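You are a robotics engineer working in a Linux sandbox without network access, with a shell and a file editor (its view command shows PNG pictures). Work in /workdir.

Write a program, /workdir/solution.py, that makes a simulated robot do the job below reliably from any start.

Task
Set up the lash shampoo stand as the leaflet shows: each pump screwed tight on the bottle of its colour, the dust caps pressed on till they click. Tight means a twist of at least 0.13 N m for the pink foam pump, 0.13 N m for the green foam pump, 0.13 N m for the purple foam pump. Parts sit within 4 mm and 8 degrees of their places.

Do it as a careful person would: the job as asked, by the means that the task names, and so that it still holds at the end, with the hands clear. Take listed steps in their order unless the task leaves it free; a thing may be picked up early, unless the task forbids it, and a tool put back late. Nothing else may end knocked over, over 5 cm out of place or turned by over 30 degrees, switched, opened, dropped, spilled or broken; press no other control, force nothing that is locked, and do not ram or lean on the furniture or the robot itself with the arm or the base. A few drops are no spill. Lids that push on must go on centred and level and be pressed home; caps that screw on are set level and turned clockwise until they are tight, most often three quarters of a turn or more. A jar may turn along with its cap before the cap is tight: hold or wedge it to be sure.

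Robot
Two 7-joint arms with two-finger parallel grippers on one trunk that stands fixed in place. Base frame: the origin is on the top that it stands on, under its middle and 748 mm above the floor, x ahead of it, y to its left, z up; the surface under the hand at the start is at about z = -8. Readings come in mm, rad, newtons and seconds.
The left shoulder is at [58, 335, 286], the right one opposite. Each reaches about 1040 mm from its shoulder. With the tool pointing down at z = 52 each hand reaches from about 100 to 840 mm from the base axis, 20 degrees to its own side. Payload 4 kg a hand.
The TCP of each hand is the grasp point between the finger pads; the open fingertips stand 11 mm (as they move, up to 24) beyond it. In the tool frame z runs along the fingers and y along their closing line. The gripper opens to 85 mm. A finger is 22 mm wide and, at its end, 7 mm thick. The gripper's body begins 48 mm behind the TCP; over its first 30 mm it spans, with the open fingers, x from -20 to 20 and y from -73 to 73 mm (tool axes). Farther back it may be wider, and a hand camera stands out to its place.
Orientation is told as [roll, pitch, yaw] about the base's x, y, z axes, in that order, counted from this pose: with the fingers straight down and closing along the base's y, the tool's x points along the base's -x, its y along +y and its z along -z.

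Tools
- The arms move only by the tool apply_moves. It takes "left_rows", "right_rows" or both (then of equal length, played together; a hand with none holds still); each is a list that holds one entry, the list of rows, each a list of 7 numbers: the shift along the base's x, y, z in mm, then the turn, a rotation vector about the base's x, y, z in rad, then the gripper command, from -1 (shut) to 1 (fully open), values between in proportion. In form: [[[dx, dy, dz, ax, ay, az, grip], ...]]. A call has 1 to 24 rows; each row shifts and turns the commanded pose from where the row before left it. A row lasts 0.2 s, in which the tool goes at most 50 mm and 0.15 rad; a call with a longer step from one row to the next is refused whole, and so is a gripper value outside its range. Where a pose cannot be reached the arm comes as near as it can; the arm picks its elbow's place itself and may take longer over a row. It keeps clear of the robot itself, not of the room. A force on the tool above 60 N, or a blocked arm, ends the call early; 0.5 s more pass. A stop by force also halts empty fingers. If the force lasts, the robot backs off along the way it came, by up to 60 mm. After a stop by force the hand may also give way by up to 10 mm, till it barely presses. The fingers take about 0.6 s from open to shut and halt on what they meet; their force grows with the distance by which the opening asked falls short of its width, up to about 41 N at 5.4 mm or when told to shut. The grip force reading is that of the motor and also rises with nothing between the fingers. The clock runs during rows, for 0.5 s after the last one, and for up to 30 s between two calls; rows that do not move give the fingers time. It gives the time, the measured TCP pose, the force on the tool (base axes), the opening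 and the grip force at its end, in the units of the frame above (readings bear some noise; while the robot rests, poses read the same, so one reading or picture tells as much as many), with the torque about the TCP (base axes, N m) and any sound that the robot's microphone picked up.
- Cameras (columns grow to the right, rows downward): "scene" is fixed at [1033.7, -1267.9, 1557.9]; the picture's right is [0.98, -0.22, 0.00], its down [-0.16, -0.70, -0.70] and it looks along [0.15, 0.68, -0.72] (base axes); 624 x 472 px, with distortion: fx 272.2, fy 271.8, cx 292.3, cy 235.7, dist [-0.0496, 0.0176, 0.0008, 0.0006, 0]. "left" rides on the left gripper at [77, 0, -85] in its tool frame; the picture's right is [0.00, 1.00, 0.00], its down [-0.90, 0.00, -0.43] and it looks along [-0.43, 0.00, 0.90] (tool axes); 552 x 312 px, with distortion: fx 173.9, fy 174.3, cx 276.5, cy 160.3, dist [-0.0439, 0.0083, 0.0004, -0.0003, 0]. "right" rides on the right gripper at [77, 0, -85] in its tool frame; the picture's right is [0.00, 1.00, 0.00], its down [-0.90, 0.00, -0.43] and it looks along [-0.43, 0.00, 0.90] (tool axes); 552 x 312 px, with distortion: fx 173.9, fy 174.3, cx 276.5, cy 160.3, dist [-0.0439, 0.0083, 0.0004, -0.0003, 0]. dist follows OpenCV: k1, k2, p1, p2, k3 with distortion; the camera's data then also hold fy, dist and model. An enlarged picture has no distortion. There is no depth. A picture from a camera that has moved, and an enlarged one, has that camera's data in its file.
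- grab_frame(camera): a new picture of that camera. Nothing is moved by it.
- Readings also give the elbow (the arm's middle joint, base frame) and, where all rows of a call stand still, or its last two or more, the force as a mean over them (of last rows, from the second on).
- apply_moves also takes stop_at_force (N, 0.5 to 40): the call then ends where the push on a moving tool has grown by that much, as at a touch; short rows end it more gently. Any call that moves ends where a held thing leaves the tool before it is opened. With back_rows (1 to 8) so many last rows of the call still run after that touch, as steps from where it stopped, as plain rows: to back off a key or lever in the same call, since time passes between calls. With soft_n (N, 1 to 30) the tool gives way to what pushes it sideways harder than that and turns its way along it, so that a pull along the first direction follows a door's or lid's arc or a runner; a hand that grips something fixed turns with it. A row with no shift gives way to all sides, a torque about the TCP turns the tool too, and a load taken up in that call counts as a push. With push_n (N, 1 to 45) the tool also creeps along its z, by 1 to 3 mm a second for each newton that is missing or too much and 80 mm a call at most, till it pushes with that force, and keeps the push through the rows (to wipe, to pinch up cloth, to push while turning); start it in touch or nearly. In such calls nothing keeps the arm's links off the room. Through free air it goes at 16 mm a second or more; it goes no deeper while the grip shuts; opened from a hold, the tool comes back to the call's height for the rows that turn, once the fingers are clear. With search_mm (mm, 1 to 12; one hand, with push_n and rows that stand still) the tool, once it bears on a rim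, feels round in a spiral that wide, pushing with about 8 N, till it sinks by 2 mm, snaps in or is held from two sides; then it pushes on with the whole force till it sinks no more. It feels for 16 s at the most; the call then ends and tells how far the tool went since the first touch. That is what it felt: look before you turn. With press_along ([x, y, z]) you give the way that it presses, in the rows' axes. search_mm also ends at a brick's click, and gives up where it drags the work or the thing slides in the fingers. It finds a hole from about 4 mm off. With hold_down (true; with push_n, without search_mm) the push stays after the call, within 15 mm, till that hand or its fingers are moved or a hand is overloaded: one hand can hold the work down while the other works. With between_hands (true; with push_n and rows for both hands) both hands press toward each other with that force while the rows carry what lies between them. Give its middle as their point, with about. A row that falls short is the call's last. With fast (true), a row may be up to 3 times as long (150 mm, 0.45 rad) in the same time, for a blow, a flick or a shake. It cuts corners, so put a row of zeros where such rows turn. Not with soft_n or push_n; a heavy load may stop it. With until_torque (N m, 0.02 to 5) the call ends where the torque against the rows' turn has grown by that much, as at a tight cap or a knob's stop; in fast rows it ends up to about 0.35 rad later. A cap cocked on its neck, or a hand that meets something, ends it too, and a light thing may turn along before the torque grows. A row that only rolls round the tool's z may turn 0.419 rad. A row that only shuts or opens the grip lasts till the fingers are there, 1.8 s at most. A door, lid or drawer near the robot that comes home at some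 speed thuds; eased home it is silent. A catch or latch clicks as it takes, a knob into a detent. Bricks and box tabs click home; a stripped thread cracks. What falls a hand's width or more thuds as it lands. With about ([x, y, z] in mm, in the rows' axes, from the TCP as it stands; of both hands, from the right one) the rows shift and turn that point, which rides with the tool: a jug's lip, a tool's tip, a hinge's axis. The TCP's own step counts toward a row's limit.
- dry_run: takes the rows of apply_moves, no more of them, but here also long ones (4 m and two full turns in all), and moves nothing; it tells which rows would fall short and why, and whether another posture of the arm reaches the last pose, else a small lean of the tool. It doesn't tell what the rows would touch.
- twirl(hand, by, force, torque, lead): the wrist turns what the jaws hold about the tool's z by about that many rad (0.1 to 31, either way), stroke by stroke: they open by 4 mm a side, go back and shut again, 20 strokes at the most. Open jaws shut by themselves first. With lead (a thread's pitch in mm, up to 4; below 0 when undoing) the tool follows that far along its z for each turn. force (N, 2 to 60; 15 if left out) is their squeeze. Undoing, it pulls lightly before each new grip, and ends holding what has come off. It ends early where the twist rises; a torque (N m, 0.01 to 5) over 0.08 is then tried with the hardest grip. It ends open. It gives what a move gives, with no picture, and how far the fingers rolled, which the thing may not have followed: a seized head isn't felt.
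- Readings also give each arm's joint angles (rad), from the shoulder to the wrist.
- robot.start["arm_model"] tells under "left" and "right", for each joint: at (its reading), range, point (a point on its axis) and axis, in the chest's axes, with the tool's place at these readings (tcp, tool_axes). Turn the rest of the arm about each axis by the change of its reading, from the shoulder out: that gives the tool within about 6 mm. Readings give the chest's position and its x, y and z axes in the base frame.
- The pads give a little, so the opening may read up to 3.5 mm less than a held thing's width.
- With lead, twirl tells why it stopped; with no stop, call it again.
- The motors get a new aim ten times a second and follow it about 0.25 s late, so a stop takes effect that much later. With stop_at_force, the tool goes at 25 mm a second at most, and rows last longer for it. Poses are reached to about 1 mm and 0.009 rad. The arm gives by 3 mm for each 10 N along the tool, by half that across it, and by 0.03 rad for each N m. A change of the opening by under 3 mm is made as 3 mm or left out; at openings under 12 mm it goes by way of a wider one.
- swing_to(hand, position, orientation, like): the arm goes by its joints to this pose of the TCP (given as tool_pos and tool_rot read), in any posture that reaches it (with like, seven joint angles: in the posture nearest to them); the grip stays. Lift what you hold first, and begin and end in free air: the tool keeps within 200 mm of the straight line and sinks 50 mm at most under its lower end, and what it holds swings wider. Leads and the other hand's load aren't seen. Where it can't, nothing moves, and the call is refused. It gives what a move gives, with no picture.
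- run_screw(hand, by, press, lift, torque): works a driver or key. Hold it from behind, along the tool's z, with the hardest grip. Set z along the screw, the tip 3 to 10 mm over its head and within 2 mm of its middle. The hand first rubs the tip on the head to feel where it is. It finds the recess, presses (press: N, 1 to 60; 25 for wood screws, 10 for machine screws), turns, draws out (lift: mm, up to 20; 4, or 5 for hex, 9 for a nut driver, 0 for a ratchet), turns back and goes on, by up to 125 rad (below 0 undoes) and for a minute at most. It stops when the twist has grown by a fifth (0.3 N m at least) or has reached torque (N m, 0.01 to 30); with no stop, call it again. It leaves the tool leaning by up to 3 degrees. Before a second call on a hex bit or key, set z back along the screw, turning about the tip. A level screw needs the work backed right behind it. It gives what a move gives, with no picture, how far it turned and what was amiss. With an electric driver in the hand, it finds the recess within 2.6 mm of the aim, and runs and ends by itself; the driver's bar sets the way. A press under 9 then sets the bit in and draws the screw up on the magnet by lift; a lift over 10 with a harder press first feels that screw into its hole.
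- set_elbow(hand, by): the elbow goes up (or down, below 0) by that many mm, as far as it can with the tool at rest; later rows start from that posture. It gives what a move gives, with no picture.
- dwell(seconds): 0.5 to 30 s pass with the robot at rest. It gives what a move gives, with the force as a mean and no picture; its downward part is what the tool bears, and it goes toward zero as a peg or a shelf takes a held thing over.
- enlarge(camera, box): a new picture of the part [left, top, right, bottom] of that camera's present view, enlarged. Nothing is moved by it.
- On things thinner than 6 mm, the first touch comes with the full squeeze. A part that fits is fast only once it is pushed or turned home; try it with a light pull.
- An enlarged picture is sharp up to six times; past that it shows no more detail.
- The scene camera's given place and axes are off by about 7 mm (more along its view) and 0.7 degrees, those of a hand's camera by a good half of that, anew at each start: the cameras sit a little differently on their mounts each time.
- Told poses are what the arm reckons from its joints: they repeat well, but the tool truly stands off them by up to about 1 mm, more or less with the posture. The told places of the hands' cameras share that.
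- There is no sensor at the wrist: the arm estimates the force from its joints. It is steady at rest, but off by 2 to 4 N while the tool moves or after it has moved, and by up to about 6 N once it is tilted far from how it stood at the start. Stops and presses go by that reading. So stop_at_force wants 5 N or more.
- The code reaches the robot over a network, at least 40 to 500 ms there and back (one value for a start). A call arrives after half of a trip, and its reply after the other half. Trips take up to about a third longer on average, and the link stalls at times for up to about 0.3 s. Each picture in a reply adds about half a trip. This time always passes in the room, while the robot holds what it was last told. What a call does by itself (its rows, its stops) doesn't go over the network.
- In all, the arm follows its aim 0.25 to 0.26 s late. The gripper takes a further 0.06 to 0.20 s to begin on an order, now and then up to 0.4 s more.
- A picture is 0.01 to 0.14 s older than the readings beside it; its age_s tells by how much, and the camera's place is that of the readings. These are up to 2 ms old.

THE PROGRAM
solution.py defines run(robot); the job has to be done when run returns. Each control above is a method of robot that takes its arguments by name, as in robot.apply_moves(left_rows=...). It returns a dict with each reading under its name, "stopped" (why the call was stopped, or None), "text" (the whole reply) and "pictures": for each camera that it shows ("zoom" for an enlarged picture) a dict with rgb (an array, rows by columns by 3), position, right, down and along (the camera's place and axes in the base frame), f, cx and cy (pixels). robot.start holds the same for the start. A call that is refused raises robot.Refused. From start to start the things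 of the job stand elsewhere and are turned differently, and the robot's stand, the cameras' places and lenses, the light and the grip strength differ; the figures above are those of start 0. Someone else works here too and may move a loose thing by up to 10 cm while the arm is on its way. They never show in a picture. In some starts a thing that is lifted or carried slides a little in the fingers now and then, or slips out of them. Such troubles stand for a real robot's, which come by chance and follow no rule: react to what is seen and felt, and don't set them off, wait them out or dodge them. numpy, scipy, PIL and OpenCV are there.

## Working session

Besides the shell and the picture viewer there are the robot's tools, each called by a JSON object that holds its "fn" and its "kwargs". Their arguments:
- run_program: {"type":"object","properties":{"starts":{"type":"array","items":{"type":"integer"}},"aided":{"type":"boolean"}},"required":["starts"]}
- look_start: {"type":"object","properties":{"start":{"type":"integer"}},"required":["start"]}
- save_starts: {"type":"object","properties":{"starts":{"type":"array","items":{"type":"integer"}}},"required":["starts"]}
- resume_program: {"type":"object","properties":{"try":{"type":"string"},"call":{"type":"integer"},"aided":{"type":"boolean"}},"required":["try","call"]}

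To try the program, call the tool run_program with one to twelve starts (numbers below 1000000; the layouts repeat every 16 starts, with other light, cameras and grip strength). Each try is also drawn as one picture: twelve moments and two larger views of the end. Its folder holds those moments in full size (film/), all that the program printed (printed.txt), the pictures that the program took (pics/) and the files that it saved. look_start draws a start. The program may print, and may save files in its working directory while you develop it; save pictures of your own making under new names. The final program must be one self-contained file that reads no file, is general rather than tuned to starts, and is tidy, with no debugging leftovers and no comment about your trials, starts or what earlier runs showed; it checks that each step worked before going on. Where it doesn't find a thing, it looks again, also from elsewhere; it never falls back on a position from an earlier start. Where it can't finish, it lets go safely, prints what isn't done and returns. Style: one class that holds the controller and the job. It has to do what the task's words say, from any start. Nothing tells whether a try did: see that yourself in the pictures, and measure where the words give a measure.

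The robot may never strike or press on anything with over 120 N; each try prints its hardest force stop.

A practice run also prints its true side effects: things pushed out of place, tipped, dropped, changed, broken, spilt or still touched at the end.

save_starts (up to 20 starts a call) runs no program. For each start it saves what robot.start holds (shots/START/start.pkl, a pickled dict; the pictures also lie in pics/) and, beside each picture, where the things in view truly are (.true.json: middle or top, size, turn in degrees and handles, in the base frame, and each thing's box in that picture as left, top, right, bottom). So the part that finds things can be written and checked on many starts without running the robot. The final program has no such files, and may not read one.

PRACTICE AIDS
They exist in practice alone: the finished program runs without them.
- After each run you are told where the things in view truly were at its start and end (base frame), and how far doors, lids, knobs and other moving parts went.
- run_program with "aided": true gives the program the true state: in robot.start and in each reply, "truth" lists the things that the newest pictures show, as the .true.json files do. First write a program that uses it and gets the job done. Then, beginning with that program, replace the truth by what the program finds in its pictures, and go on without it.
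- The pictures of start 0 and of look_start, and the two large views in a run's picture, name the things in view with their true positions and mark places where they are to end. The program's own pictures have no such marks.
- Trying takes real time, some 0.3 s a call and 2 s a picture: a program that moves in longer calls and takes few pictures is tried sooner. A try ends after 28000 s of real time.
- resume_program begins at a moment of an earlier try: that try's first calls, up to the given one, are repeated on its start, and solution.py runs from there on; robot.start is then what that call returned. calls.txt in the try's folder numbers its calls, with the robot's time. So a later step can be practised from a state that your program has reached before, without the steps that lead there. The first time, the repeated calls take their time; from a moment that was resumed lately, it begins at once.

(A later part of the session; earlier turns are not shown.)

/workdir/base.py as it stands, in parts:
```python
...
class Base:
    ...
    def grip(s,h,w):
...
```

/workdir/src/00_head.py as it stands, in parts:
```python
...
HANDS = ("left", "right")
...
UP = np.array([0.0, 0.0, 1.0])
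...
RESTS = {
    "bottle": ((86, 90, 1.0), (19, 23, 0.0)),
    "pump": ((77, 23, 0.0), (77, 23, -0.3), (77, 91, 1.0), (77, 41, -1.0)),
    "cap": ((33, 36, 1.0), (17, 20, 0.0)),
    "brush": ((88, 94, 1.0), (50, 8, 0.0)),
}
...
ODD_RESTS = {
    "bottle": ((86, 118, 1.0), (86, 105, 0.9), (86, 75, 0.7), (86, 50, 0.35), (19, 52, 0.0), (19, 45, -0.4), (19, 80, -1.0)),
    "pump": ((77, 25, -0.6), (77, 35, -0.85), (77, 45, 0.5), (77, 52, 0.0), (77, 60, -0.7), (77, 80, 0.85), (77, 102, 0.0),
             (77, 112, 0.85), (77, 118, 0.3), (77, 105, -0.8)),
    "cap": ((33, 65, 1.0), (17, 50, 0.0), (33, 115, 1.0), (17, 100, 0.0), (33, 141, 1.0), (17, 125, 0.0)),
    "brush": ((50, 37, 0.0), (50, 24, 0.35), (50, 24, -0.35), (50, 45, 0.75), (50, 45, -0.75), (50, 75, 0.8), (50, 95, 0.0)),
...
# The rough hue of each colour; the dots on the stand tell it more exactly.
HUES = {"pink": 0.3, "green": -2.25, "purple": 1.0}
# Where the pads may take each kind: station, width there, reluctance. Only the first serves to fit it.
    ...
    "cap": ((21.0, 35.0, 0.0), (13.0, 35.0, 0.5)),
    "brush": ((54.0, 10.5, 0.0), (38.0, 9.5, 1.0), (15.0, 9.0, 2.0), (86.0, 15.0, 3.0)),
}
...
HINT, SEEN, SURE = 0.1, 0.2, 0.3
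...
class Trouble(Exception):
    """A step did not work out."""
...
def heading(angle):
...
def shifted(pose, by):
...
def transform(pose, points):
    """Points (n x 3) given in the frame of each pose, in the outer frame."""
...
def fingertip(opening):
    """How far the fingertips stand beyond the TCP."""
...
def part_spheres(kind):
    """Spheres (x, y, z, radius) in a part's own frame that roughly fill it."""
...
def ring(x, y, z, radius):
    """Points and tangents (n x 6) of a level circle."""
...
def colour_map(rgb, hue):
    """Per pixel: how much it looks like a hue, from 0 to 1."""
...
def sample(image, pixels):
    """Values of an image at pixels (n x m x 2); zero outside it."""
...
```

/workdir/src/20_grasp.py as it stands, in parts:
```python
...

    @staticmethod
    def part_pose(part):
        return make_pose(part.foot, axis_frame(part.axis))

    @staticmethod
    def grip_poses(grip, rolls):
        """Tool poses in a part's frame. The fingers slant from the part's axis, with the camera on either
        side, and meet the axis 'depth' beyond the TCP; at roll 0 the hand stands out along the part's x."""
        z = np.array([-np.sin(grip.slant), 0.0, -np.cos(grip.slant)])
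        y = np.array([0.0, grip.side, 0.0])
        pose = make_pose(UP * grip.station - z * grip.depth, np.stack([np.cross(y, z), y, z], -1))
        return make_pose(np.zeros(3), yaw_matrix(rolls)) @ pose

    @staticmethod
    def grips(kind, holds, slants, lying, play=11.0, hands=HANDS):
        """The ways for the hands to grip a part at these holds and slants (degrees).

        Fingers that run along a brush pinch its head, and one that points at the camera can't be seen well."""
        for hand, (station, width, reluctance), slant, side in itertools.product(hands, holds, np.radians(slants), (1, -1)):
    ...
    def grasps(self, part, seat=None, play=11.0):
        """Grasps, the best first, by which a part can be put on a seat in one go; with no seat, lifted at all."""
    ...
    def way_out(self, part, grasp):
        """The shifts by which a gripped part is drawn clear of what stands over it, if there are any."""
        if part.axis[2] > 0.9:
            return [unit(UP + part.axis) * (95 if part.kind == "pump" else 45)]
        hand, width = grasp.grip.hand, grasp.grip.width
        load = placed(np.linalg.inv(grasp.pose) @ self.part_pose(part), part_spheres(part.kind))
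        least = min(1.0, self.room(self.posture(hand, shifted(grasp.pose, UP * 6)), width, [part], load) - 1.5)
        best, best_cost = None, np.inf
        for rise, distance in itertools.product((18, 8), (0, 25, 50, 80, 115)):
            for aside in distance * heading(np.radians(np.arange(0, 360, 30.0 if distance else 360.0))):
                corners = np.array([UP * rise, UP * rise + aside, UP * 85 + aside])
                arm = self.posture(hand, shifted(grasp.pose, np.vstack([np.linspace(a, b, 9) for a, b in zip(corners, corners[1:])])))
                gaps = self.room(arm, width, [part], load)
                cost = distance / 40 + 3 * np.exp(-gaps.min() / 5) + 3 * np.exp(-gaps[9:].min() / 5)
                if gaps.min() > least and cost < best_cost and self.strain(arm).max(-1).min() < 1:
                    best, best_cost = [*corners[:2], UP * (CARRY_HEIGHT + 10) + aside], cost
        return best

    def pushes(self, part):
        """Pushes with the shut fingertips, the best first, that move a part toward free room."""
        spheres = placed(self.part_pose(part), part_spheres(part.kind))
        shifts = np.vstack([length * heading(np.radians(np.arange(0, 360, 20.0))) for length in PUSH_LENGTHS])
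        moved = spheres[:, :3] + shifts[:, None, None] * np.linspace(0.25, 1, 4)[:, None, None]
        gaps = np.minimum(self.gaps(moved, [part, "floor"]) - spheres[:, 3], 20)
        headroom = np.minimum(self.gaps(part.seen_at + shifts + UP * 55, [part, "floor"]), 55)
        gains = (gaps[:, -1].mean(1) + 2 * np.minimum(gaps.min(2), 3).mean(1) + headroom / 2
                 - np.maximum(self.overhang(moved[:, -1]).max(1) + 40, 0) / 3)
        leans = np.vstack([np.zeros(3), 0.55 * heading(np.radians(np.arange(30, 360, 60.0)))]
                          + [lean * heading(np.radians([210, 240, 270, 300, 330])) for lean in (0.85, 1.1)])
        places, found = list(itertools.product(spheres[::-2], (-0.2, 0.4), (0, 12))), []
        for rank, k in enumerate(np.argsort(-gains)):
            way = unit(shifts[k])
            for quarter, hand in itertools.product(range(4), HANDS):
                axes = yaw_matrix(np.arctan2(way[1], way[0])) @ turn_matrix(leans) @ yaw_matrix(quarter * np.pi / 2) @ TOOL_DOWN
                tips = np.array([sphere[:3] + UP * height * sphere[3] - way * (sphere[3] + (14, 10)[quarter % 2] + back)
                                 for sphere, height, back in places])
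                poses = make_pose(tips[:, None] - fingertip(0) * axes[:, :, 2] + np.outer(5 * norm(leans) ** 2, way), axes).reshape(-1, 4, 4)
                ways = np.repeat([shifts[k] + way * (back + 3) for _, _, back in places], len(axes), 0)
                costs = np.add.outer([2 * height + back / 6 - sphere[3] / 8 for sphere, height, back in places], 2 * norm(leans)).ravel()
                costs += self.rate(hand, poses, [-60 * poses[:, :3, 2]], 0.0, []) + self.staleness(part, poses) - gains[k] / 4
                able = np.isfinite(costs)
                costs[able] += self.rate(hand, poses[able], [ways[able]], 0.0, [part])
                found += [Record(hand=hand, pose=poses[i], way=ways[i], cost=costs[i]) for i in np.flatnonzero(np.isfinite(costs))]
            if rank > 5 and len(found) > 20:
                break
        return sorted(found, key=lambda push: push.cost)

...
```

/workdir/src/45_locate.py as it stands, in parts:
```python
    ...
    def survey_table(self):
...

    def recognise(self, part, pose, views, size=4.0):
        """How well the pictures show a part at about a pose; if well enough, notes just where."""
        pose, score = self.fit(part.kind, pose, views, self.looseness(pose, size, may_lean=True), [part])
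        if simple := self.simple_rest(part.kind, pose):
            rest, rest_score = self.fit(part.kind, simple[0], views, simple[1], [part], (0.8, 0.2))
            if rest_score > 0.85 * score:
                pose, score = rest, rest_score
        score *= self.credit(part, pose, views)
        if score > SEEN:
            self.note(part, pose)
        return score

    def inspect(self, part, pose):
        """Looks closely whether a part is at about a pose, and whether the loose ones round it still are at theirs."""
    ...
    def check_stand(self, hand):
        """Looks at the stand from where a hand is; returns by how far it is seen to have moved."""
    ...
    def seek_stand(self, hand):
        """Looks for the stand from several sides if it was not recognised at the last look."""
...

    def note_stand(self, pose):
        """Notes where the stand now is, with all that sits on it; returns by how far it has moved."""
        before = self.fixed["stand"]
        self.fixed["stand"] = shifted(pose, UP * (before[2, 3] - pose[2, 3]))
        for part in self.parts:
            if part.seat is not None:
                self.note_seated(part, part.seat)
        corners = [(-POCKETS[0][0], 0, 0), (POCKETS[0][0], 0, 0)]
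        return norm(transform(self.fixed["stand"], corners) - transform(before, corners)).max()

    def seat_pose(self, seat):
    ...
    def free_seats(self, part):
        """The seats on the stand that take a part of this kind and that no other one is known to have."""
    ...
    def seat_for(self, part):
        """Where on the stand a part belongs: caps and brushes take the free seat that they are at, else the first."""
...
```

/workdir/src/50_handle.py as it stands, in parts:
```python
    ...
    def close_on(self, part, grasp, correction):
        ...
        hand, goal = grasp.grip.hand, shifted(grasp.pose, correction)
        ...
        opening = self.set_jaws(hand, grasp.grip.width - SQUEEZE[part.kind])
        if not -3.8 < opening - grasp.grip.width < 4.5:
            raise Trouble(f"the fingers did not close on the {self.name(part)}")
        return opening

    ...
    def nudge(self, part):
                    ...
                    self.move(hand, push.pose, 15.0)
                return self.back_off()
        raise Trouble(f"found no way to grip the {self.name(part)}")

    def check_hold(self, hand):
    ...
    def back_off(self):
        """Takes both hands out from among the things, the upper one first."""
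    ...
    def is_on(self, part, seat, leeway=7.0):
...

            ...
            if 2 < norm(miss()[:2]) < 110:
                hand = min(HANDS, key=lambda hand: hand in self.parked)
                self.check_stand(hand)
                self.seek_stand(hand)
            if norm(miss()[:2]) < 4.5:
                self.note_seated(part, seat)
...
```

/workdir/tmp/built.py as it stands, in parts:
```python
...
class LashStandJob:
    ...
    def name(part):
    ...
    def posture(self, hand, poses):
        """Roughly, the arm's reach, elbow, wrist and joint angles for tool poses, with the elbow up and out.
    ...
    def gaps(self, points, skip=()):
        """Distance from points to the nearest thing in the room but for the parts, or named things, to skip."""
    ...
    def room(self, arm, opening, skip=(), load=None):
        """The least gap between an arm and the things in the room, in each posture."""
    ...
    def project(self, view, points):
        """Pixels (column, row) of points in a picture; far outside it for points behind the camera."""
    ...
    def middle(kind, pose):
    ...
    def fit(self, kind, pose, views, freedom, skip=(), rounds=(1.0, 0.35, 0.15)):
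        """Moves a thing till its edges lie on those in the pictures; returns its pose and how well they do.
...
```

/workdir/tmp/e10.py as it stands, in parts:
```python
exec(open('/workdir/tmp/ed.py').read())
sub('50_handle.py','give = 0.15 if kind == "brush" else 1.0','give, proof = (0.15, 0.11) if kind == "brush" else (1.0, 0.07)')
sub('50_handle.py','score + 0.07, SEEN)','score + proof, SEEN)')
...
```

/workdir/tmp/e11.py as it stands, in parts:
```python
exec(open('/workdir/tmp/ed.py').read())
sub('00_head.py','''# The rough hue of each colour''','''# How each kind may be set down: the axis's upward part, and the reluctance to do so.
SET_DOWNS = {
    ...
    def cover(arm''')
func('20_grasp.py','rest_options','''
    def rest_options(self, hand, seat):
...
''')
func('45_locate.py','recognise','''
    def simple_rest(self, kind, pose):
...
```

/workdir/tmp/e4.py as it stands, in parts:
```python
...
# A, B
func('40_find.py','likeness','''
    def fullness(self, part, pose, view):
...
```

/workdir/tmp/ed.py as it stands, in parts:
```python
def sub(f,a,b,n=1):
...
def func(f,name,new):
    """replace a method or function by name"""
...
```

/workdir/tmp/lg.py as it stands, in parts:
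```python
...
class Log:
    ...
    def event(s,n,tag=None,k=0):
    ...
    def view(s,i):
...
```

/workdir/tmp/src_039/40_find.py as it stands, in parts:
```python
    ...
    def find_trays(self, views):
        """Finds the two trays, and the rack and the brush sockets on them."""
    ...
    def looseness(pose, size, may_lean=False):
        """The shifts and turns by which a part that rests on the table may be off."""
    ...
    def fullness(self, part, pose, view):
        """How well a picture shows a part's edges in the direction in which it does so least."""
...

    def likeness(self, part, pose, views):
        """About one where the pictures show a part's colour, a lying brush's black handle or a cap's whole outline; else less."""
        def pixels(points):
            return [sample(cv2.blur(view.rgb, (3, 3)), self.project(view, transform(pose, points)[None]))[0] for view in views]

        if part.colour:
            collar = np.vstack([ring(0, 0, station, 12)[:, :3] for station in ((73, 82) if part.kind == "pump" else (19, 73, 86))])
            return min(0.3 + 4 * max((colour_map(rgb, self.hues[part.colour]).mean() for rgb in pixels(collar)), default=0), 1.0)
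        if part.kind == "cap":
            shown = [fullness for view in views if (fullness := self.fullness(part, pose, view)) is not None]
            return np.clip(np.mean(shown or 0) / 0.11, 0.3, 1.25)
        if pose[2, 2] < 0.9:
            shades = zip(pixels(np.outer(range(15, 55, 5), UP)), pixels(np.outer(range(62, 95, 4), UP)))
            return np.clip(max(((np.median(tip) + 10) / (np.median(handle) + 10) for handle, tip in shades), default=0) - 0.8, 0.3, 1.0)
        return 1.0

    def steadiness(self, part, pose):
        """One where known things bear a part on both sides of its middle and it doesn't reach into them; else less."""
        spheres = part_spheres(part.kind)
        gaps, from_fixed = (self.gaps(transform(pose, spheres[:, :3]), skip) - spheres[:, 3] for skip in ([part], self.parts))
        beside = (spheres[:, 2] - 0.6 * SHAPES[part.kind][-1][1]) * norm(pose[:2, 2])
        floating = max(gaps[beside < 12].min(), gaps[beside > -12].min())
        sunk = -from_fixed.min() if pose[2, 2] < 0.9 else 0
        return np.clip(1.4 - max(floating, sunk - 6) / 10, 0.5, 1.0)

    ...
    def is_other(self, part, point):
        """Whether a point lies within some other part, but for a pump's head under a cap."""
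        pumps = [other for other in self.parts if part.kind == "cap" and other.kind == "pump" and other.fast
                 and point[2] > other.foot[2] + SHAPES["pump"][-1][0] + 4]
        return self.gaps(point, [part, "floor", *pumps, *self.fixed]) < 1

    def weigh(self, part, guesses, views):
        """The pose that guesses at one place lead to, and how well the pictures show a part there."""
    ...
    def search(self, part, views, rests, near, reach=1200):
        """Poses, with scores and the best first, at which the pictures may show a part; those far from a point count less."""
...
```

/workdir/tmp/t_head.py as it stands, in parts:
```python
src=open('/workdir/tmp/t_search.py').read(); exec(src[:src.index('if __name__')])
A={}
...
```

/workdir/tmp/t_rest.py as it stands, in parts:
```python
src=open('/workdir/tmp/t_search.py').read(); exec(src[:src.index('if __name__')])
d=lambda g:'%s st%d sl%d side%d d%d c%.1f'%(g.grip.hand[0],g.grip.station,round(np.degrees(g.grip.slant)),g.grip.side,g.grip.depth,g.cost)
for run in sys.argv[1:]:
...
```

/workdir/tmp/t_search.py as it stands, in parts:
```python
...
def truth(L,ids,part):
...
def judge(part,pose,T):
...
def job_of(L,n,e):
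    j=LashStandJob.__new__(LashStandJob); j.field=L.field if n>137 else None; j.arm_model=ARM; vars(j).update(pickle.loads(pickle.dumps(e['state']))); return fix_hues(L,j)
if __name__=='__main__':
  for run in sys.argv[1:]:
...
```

```bash
cd /workdir; cat > tmp/e12.py <<'EOF'
exec(open('/workdir/tmp/ed.py').read())
sub('00_head.py','"brush": ((88, 94, 1.0), (50, 8, 0.0)),','"brush": ((88, 94, 1.0), (50, 6.5, 0.0), (50, 14.5, 0.0)),')
sub('00_head.py','(38.0, 9.5, 1.0), (15.0, 9.0, 2.0), (86.0, 15.0, 3.0))','(38.0, 9.0, 1.0), (15.0, 8.0, 2.0), (86.0, 15.0, 3.0))')
sub('00_head.py','''HUES = {"pink": 0.3, "green": -2.25, "purple": 1.0}''','''HUES, FERRULE_HUE = {"pink": 0.3, "green": -2.25, "purple": 1.0}, -1.25''')
func('20_grasp.py','grips','''
    @staticmethod
    def grips(kind, holds, slants, lying, play=11.0, hands=HANDS):
        """The ways for the hands to grip a part at these holds and slants (degrees).

        Fingers that run along a brush pinch its head, and one that points at the camera can't be seen well.
        On a lying brush, a corner of the pads has to bite beyond its axis."""
        for hand, (station, width, reluctance), slant, side in itertools.product(hands, holds, np.radians(slants), (1, -1)):
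            depths = (10, 15) if kind == "cap" else (16, 21) if lying and width < 25 else (6, 11, 16)
            costs = {depth: 0.08 * depth for depth in (depths if lying else depths[:1])}
            if kind == "brush":
                reluctance += 2.0 * (slant < 0.55) + 0.7 * (side > 0)
                if lying:
                    costs = {fingertip(width) + (11 * abs(np.cos(slant)) - bite) / np.sin(slant): 1 + 4 / bite for bite in (7, 4.5, 3, 1.5)}
            for depth, cost in costs.items():
                yield Record(hand=hand, station=station, width=width, opening=width + play, slant=slant, side=side,
                             depth=depth, cost=reluctance + cost)
''')
sub('50_handle.py','if not -3.8 < opening - grasp.grip.width < 4.5:','if not -3.8 < opening - grasp.grip.width < (3.0 if part.kind == "brush" else 0.75):')
sub('20_grasp.py','''        hand, width = grasp.grip.hand, grasp.grip.width
''','''        hand, width = grasp.grip.hand, grasp.grip.width
        if self.room(self.posture(hand, shifted(grasp.pose, UP * 3)), max(width - 8, 0), [part, "floor"]) < 0:
            return None
''')
sub('20_grasp.py','''"""The shifts by which a gripped part is drawn clear of what stands over it, if there are any."""''','''"""The shifts that draw a gripped part clear of what stands over it; None if it or the fingers would catch."""''')
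func('40_find.py','likeness','''
    def likeness(self, part, pose, views):
        """About one where the pictures show a part's colours in their places, or a cap's whole outline; else less."""
        def pixels(radius, *stations):
            points = transform(pose, np.vstack([ring(0, 0, station, radius)[:, :3] for station in stations]))
            return [sample(cv2.blur(view.rgb, (3, 3)), self.project(view, points[None]))[0] for view in views]

        def shares(hue, *place):
            return [colour_map(rgb, hue).mean() for rgb in pixels(*place)] or [0.0]

        if part.kind == "cap":
            shown = [fullness for view in views if (fullness := self.fullness(part, pose, view)) is not None]
            return np.clip(np.mean(shown or 0) / 0.11, 0.3, 1.25)
        if part.kind == "bottle":
            return min(0.3 + 4 * max(shares(self.hues[part.colour], 12, 19, 73, 86)), 1.0)
        if part.kind == "pump":
            collar, head = shares(self.hues[part.colour], 12, 73, 82), shares(self.hues[part.colour], 5, 93, 100, 107, 113)
            return min(0.3 + 4 * max(collar), 1.7 - 1.4 * min(head), 1.0)
        if pose[2, 2] > 0.9:
            return 1.0
        darkness = max(((np.median(tip) + 10) / (np.median(handle) + 10)
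                        for handle, tip in zip(pixels(1, *range(15, 55, 5)), pixels(1, *range(62, 95, 4)))), default=0)
        return np.clip(min(darkness - 0.8, 0.4 + 1.5 * max(shares(FERRULE_HUE, 2.5, 62, 67, 72))), 0.3, 1.15)
''')
sub('40_find.py','''        spheres = part_spheres(part.kind)
        gaps, from_fixed''','''        if part.kind == "brush" and pose[2, 2] > 0.9:
            return 1.0 if self.gaps(transform(pose, [12 * UP, 40 * UP]), [part, "floor"]).min() < 6 else 0.5
        spheres = part_spheres(part.kind)
        gaps, from_fixed''')
sub('40_find.py','''        """Whether a point lies within some other part, but for a pump's head under a cap."""''','''        """Whether some other part, but for a pump's head under a cap, leaves no room for a part's middle at a point."""''')
sub('40_find.py','*pumps, *self.fixed]) < 1','*pumps, *self.fixed]) < (11 if part.kind == "cap" else 1)')
sub('45_locate.py','''        pose, score = self.fit(part.kind, pose, views, self.looseness(pose, size, may_lean=True), [part])
        if simple''','''        guess, score = pose, -1.0
        for rise in (0, size, -size):
            if score < SURE:
                found = self.fit(part.kind, shifted(guess, UP * rise), views, self.looseness(guess, size, may_lean=True), [part])
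                pose, score = max((pose, score), found, key=lambda result: result[1])
        if simple''')
func('45_locate.py','locate','''
    def resurvey(self):
        """Surveys the table anew, notes where the trays now are, and returns the enlarged pictures."""
        views = self.survey_table()[1]
        self.find_trays(views)
        return views

    def locate(self, part, everywhere=True):
        """Finds a part: where it was last seen, else round there, else anywhere on the table or under the rack."""
        part.in_doubt = False
        if part.foot is not None and self.inspect(part, self.part_pose(part)):
            return
        part.foot, part.seat = None, None
        self.follow_stand()
        scans = [lambda: self.scan(part.seen_at), self.resurvey,
                 lambda: self.scan(self.middle("rack", self.fixed.get("rack", self.fixed["stand"])))]
        for scan in scans if everywhere else scans[:1]:
            views = scan()
            found = self.search(part, views, RESTS[part.kind], part.seen_at)
            found += [self.weigh(part, [self.seat_pose(seat)], views) for seat in self.free_seats(part)]
            if max(score for _, score in found) < SURE:
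                found += [(pose, 0.8 * score) for pose, score in self.search(part, views, ODD_RESTS[part.kind], part.seen_at)]
            if any(score > HINT / 2 and self.inspect(part, pose) for pose, score in sorted(found, key=lambda result: -result[1])[:4]):
                return
        raise Trouble(f"the {self.name(part)} is nowhere to be seen")
''')
sub('45_locate.py','''    def note_stand(self''','''    def follow_stand(self):
        """Makes sure of the stand's place with the hand that is at work."""
        hand = min(HANDS, key=lambda hand: hand in self.parked)
        self.check_stand(hand)
        self.seek_stand(hand)

    def note_stand(self''')
sub('50_handle.py','''                hand = min(HANDS, key=lambda hand: hand in self.parked)
                self.check_stand(hand)
                self.seek_stand(hand)
''','''                self.follow_stand()
''')
sub('50_handle.py','''                return self.back_off()
        raise Trouble(f"found no way''','''                self.back_off()
                return self.follow_stand()
        raise Trouble(f"found no way''')
sub('20_grasp.py','''        gains = (gaps[:, -1].mean(1) + 2 * np.minimum(gaps.min(2), 3).mean(1) + headroom / 2
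''','''        squeezed = np.maximum(-2 - (self.gaps(moved, [part, "floor", "leaflet"], mapped=False) - spheres[:, 3]).min((1, 2)), 0)
        gains = (gaps[:, -1].mean(1) + 2 * np.minimum(gaps.min(2), 3).mean(1) + headroom / 2 - 3 * squeezed
''') if 0 else None
sub('20_grasp.py','0.55 * heading(np.radians(np.arange(30, 360, 60.0)))]','0.5 * heading(np.radians(np.arange(0, 360, 45.0)))]')
EOF
python3 tmp/e12.py
cat > tmp/t_nudge.py <<'EOF'
src=open('/workdir/tmp/t_search.py').read(); exec(src[:src.index('if __name__')])
d=lambda g:'%s st%d sl%d side%d d%d c%.1f'%(g.grip.hand[0],g.grip.station,round(np.degrees(g.grip.slant)),g.grip.side,g.grip.depth,g.cost)
for a in sys.argv[1:]:
    if 'start' in a: L=Log(a); run=a; continue
    e=L.event(int(a),'recognise',-1); j=job_of(L,int(a),e); j.dead_ends={h:[] for h in HANDS}; p=j.parts[e['part']]; p.tried=[]
    s=j.recognise(p,e['pose'],[L.view(i) for i in e['views']],e['size']); print(run,a,j.name(p),f'{s:.2f}',p.seen_at,p.axis,judge(p,j.part_pose(p),truth(L,e['views'],p)))
    for nm,G in (('direct',j.grasps(p,j.seat_for(p))),('any',j.grasps(p)),('tight',j.grasps(p,play=5.))): print('   ',nm,len(G),[d(g) for g in G[:2]])
    if not G:
        t=time.time(); P=j.pushes(p); print('    pushes',len(P),f'{time.time()-t:.0f}s',[(q.hand[0],q.way[:2].round().tolist(),round(float(q.cost),1)) for q in P[:3]])
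EOF
python3 tmp/t_nudge.py 040_start118 1115 1131 1265 040_start116 1244 1309 1362
```

```text
040_start118 1115 cap 0.26 [395.82 124.97  12.87] [-0.81 -0.58  0.06] 6.24559820967764
    direct 0 []
    any 0 []
    tight 0 []
    pushes 24 1s [('l', [52.0, 19.0], -6.0), ('l', [33.0, 12.0], -4.2), ('r', [52.0, 19.0], -3.1)]
040_start118 1131 cap 0.23 [379.82 106.29   8.53] [-0.7  -0.71 -0.  ] 1.0557667262307875
    direct 0 []
    any 0 []
    tight 0 []
    pushes 7 2s [('l', [-33.0, -12.0], 1.9), ('l', [-12.0, -20.0], 8.0), ('l', [-12.0, -20.0], 8.7)]
040_start118 1265 cap 0.23 [340.85  71.67   9.05] [-0.41 -0.91  0.  ] 0.32765226140629505
    direct 0 []
    any 0 []
    tight 0 []
    pushes 17 2s [('l', [12.0, 20.0], -2.4), ('l', [12.0, 20.0], -1.4), ('r', [12.0, 20.0], -0.7)]
040_start116 1244 brush 0.33 [336.77   4.97   3.97] [-0.07 -1.    0.04] 0.7885721257953623
    direct 0 []
    any 1 ['r st86 sl30 side-1 d40 c14.8']
    tight 1 ['r st86 sl30 side-1 d40 c14.2']
040_start116 1309 brush 0.43 [339.12  30.62   3.95] [-0.13 -0.99  0.04] 0.7561780609741721
    direct 0 []
    any 0 []
    tight 0 []
    pushes 28 6s [('l', [7.0, 42.0], 2.3), ('l', [7.0, 42.0], 2.3), ('r', [7.0, 42.0], 2.3)]
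040_start116 1362 brush 0.29 [480.99 -80.03  15.1 ] [ 0.45 -0.88 -0.13] 6.443302630596165
    direct 42 ['r st54 sl35 side-1 d32 c4.1', 'r st54 sl35 side-1 d34 c4.2']
    any 1727 ['r st54 sl102 side-1 d22 c3.5', 'r st54 sl114 side-1 d21 c3.6']
    tight 1792 ['r st54 sl102 side-1 d23 c3.9', 'r st54 sl78 side-1 d22 c3.9']
```

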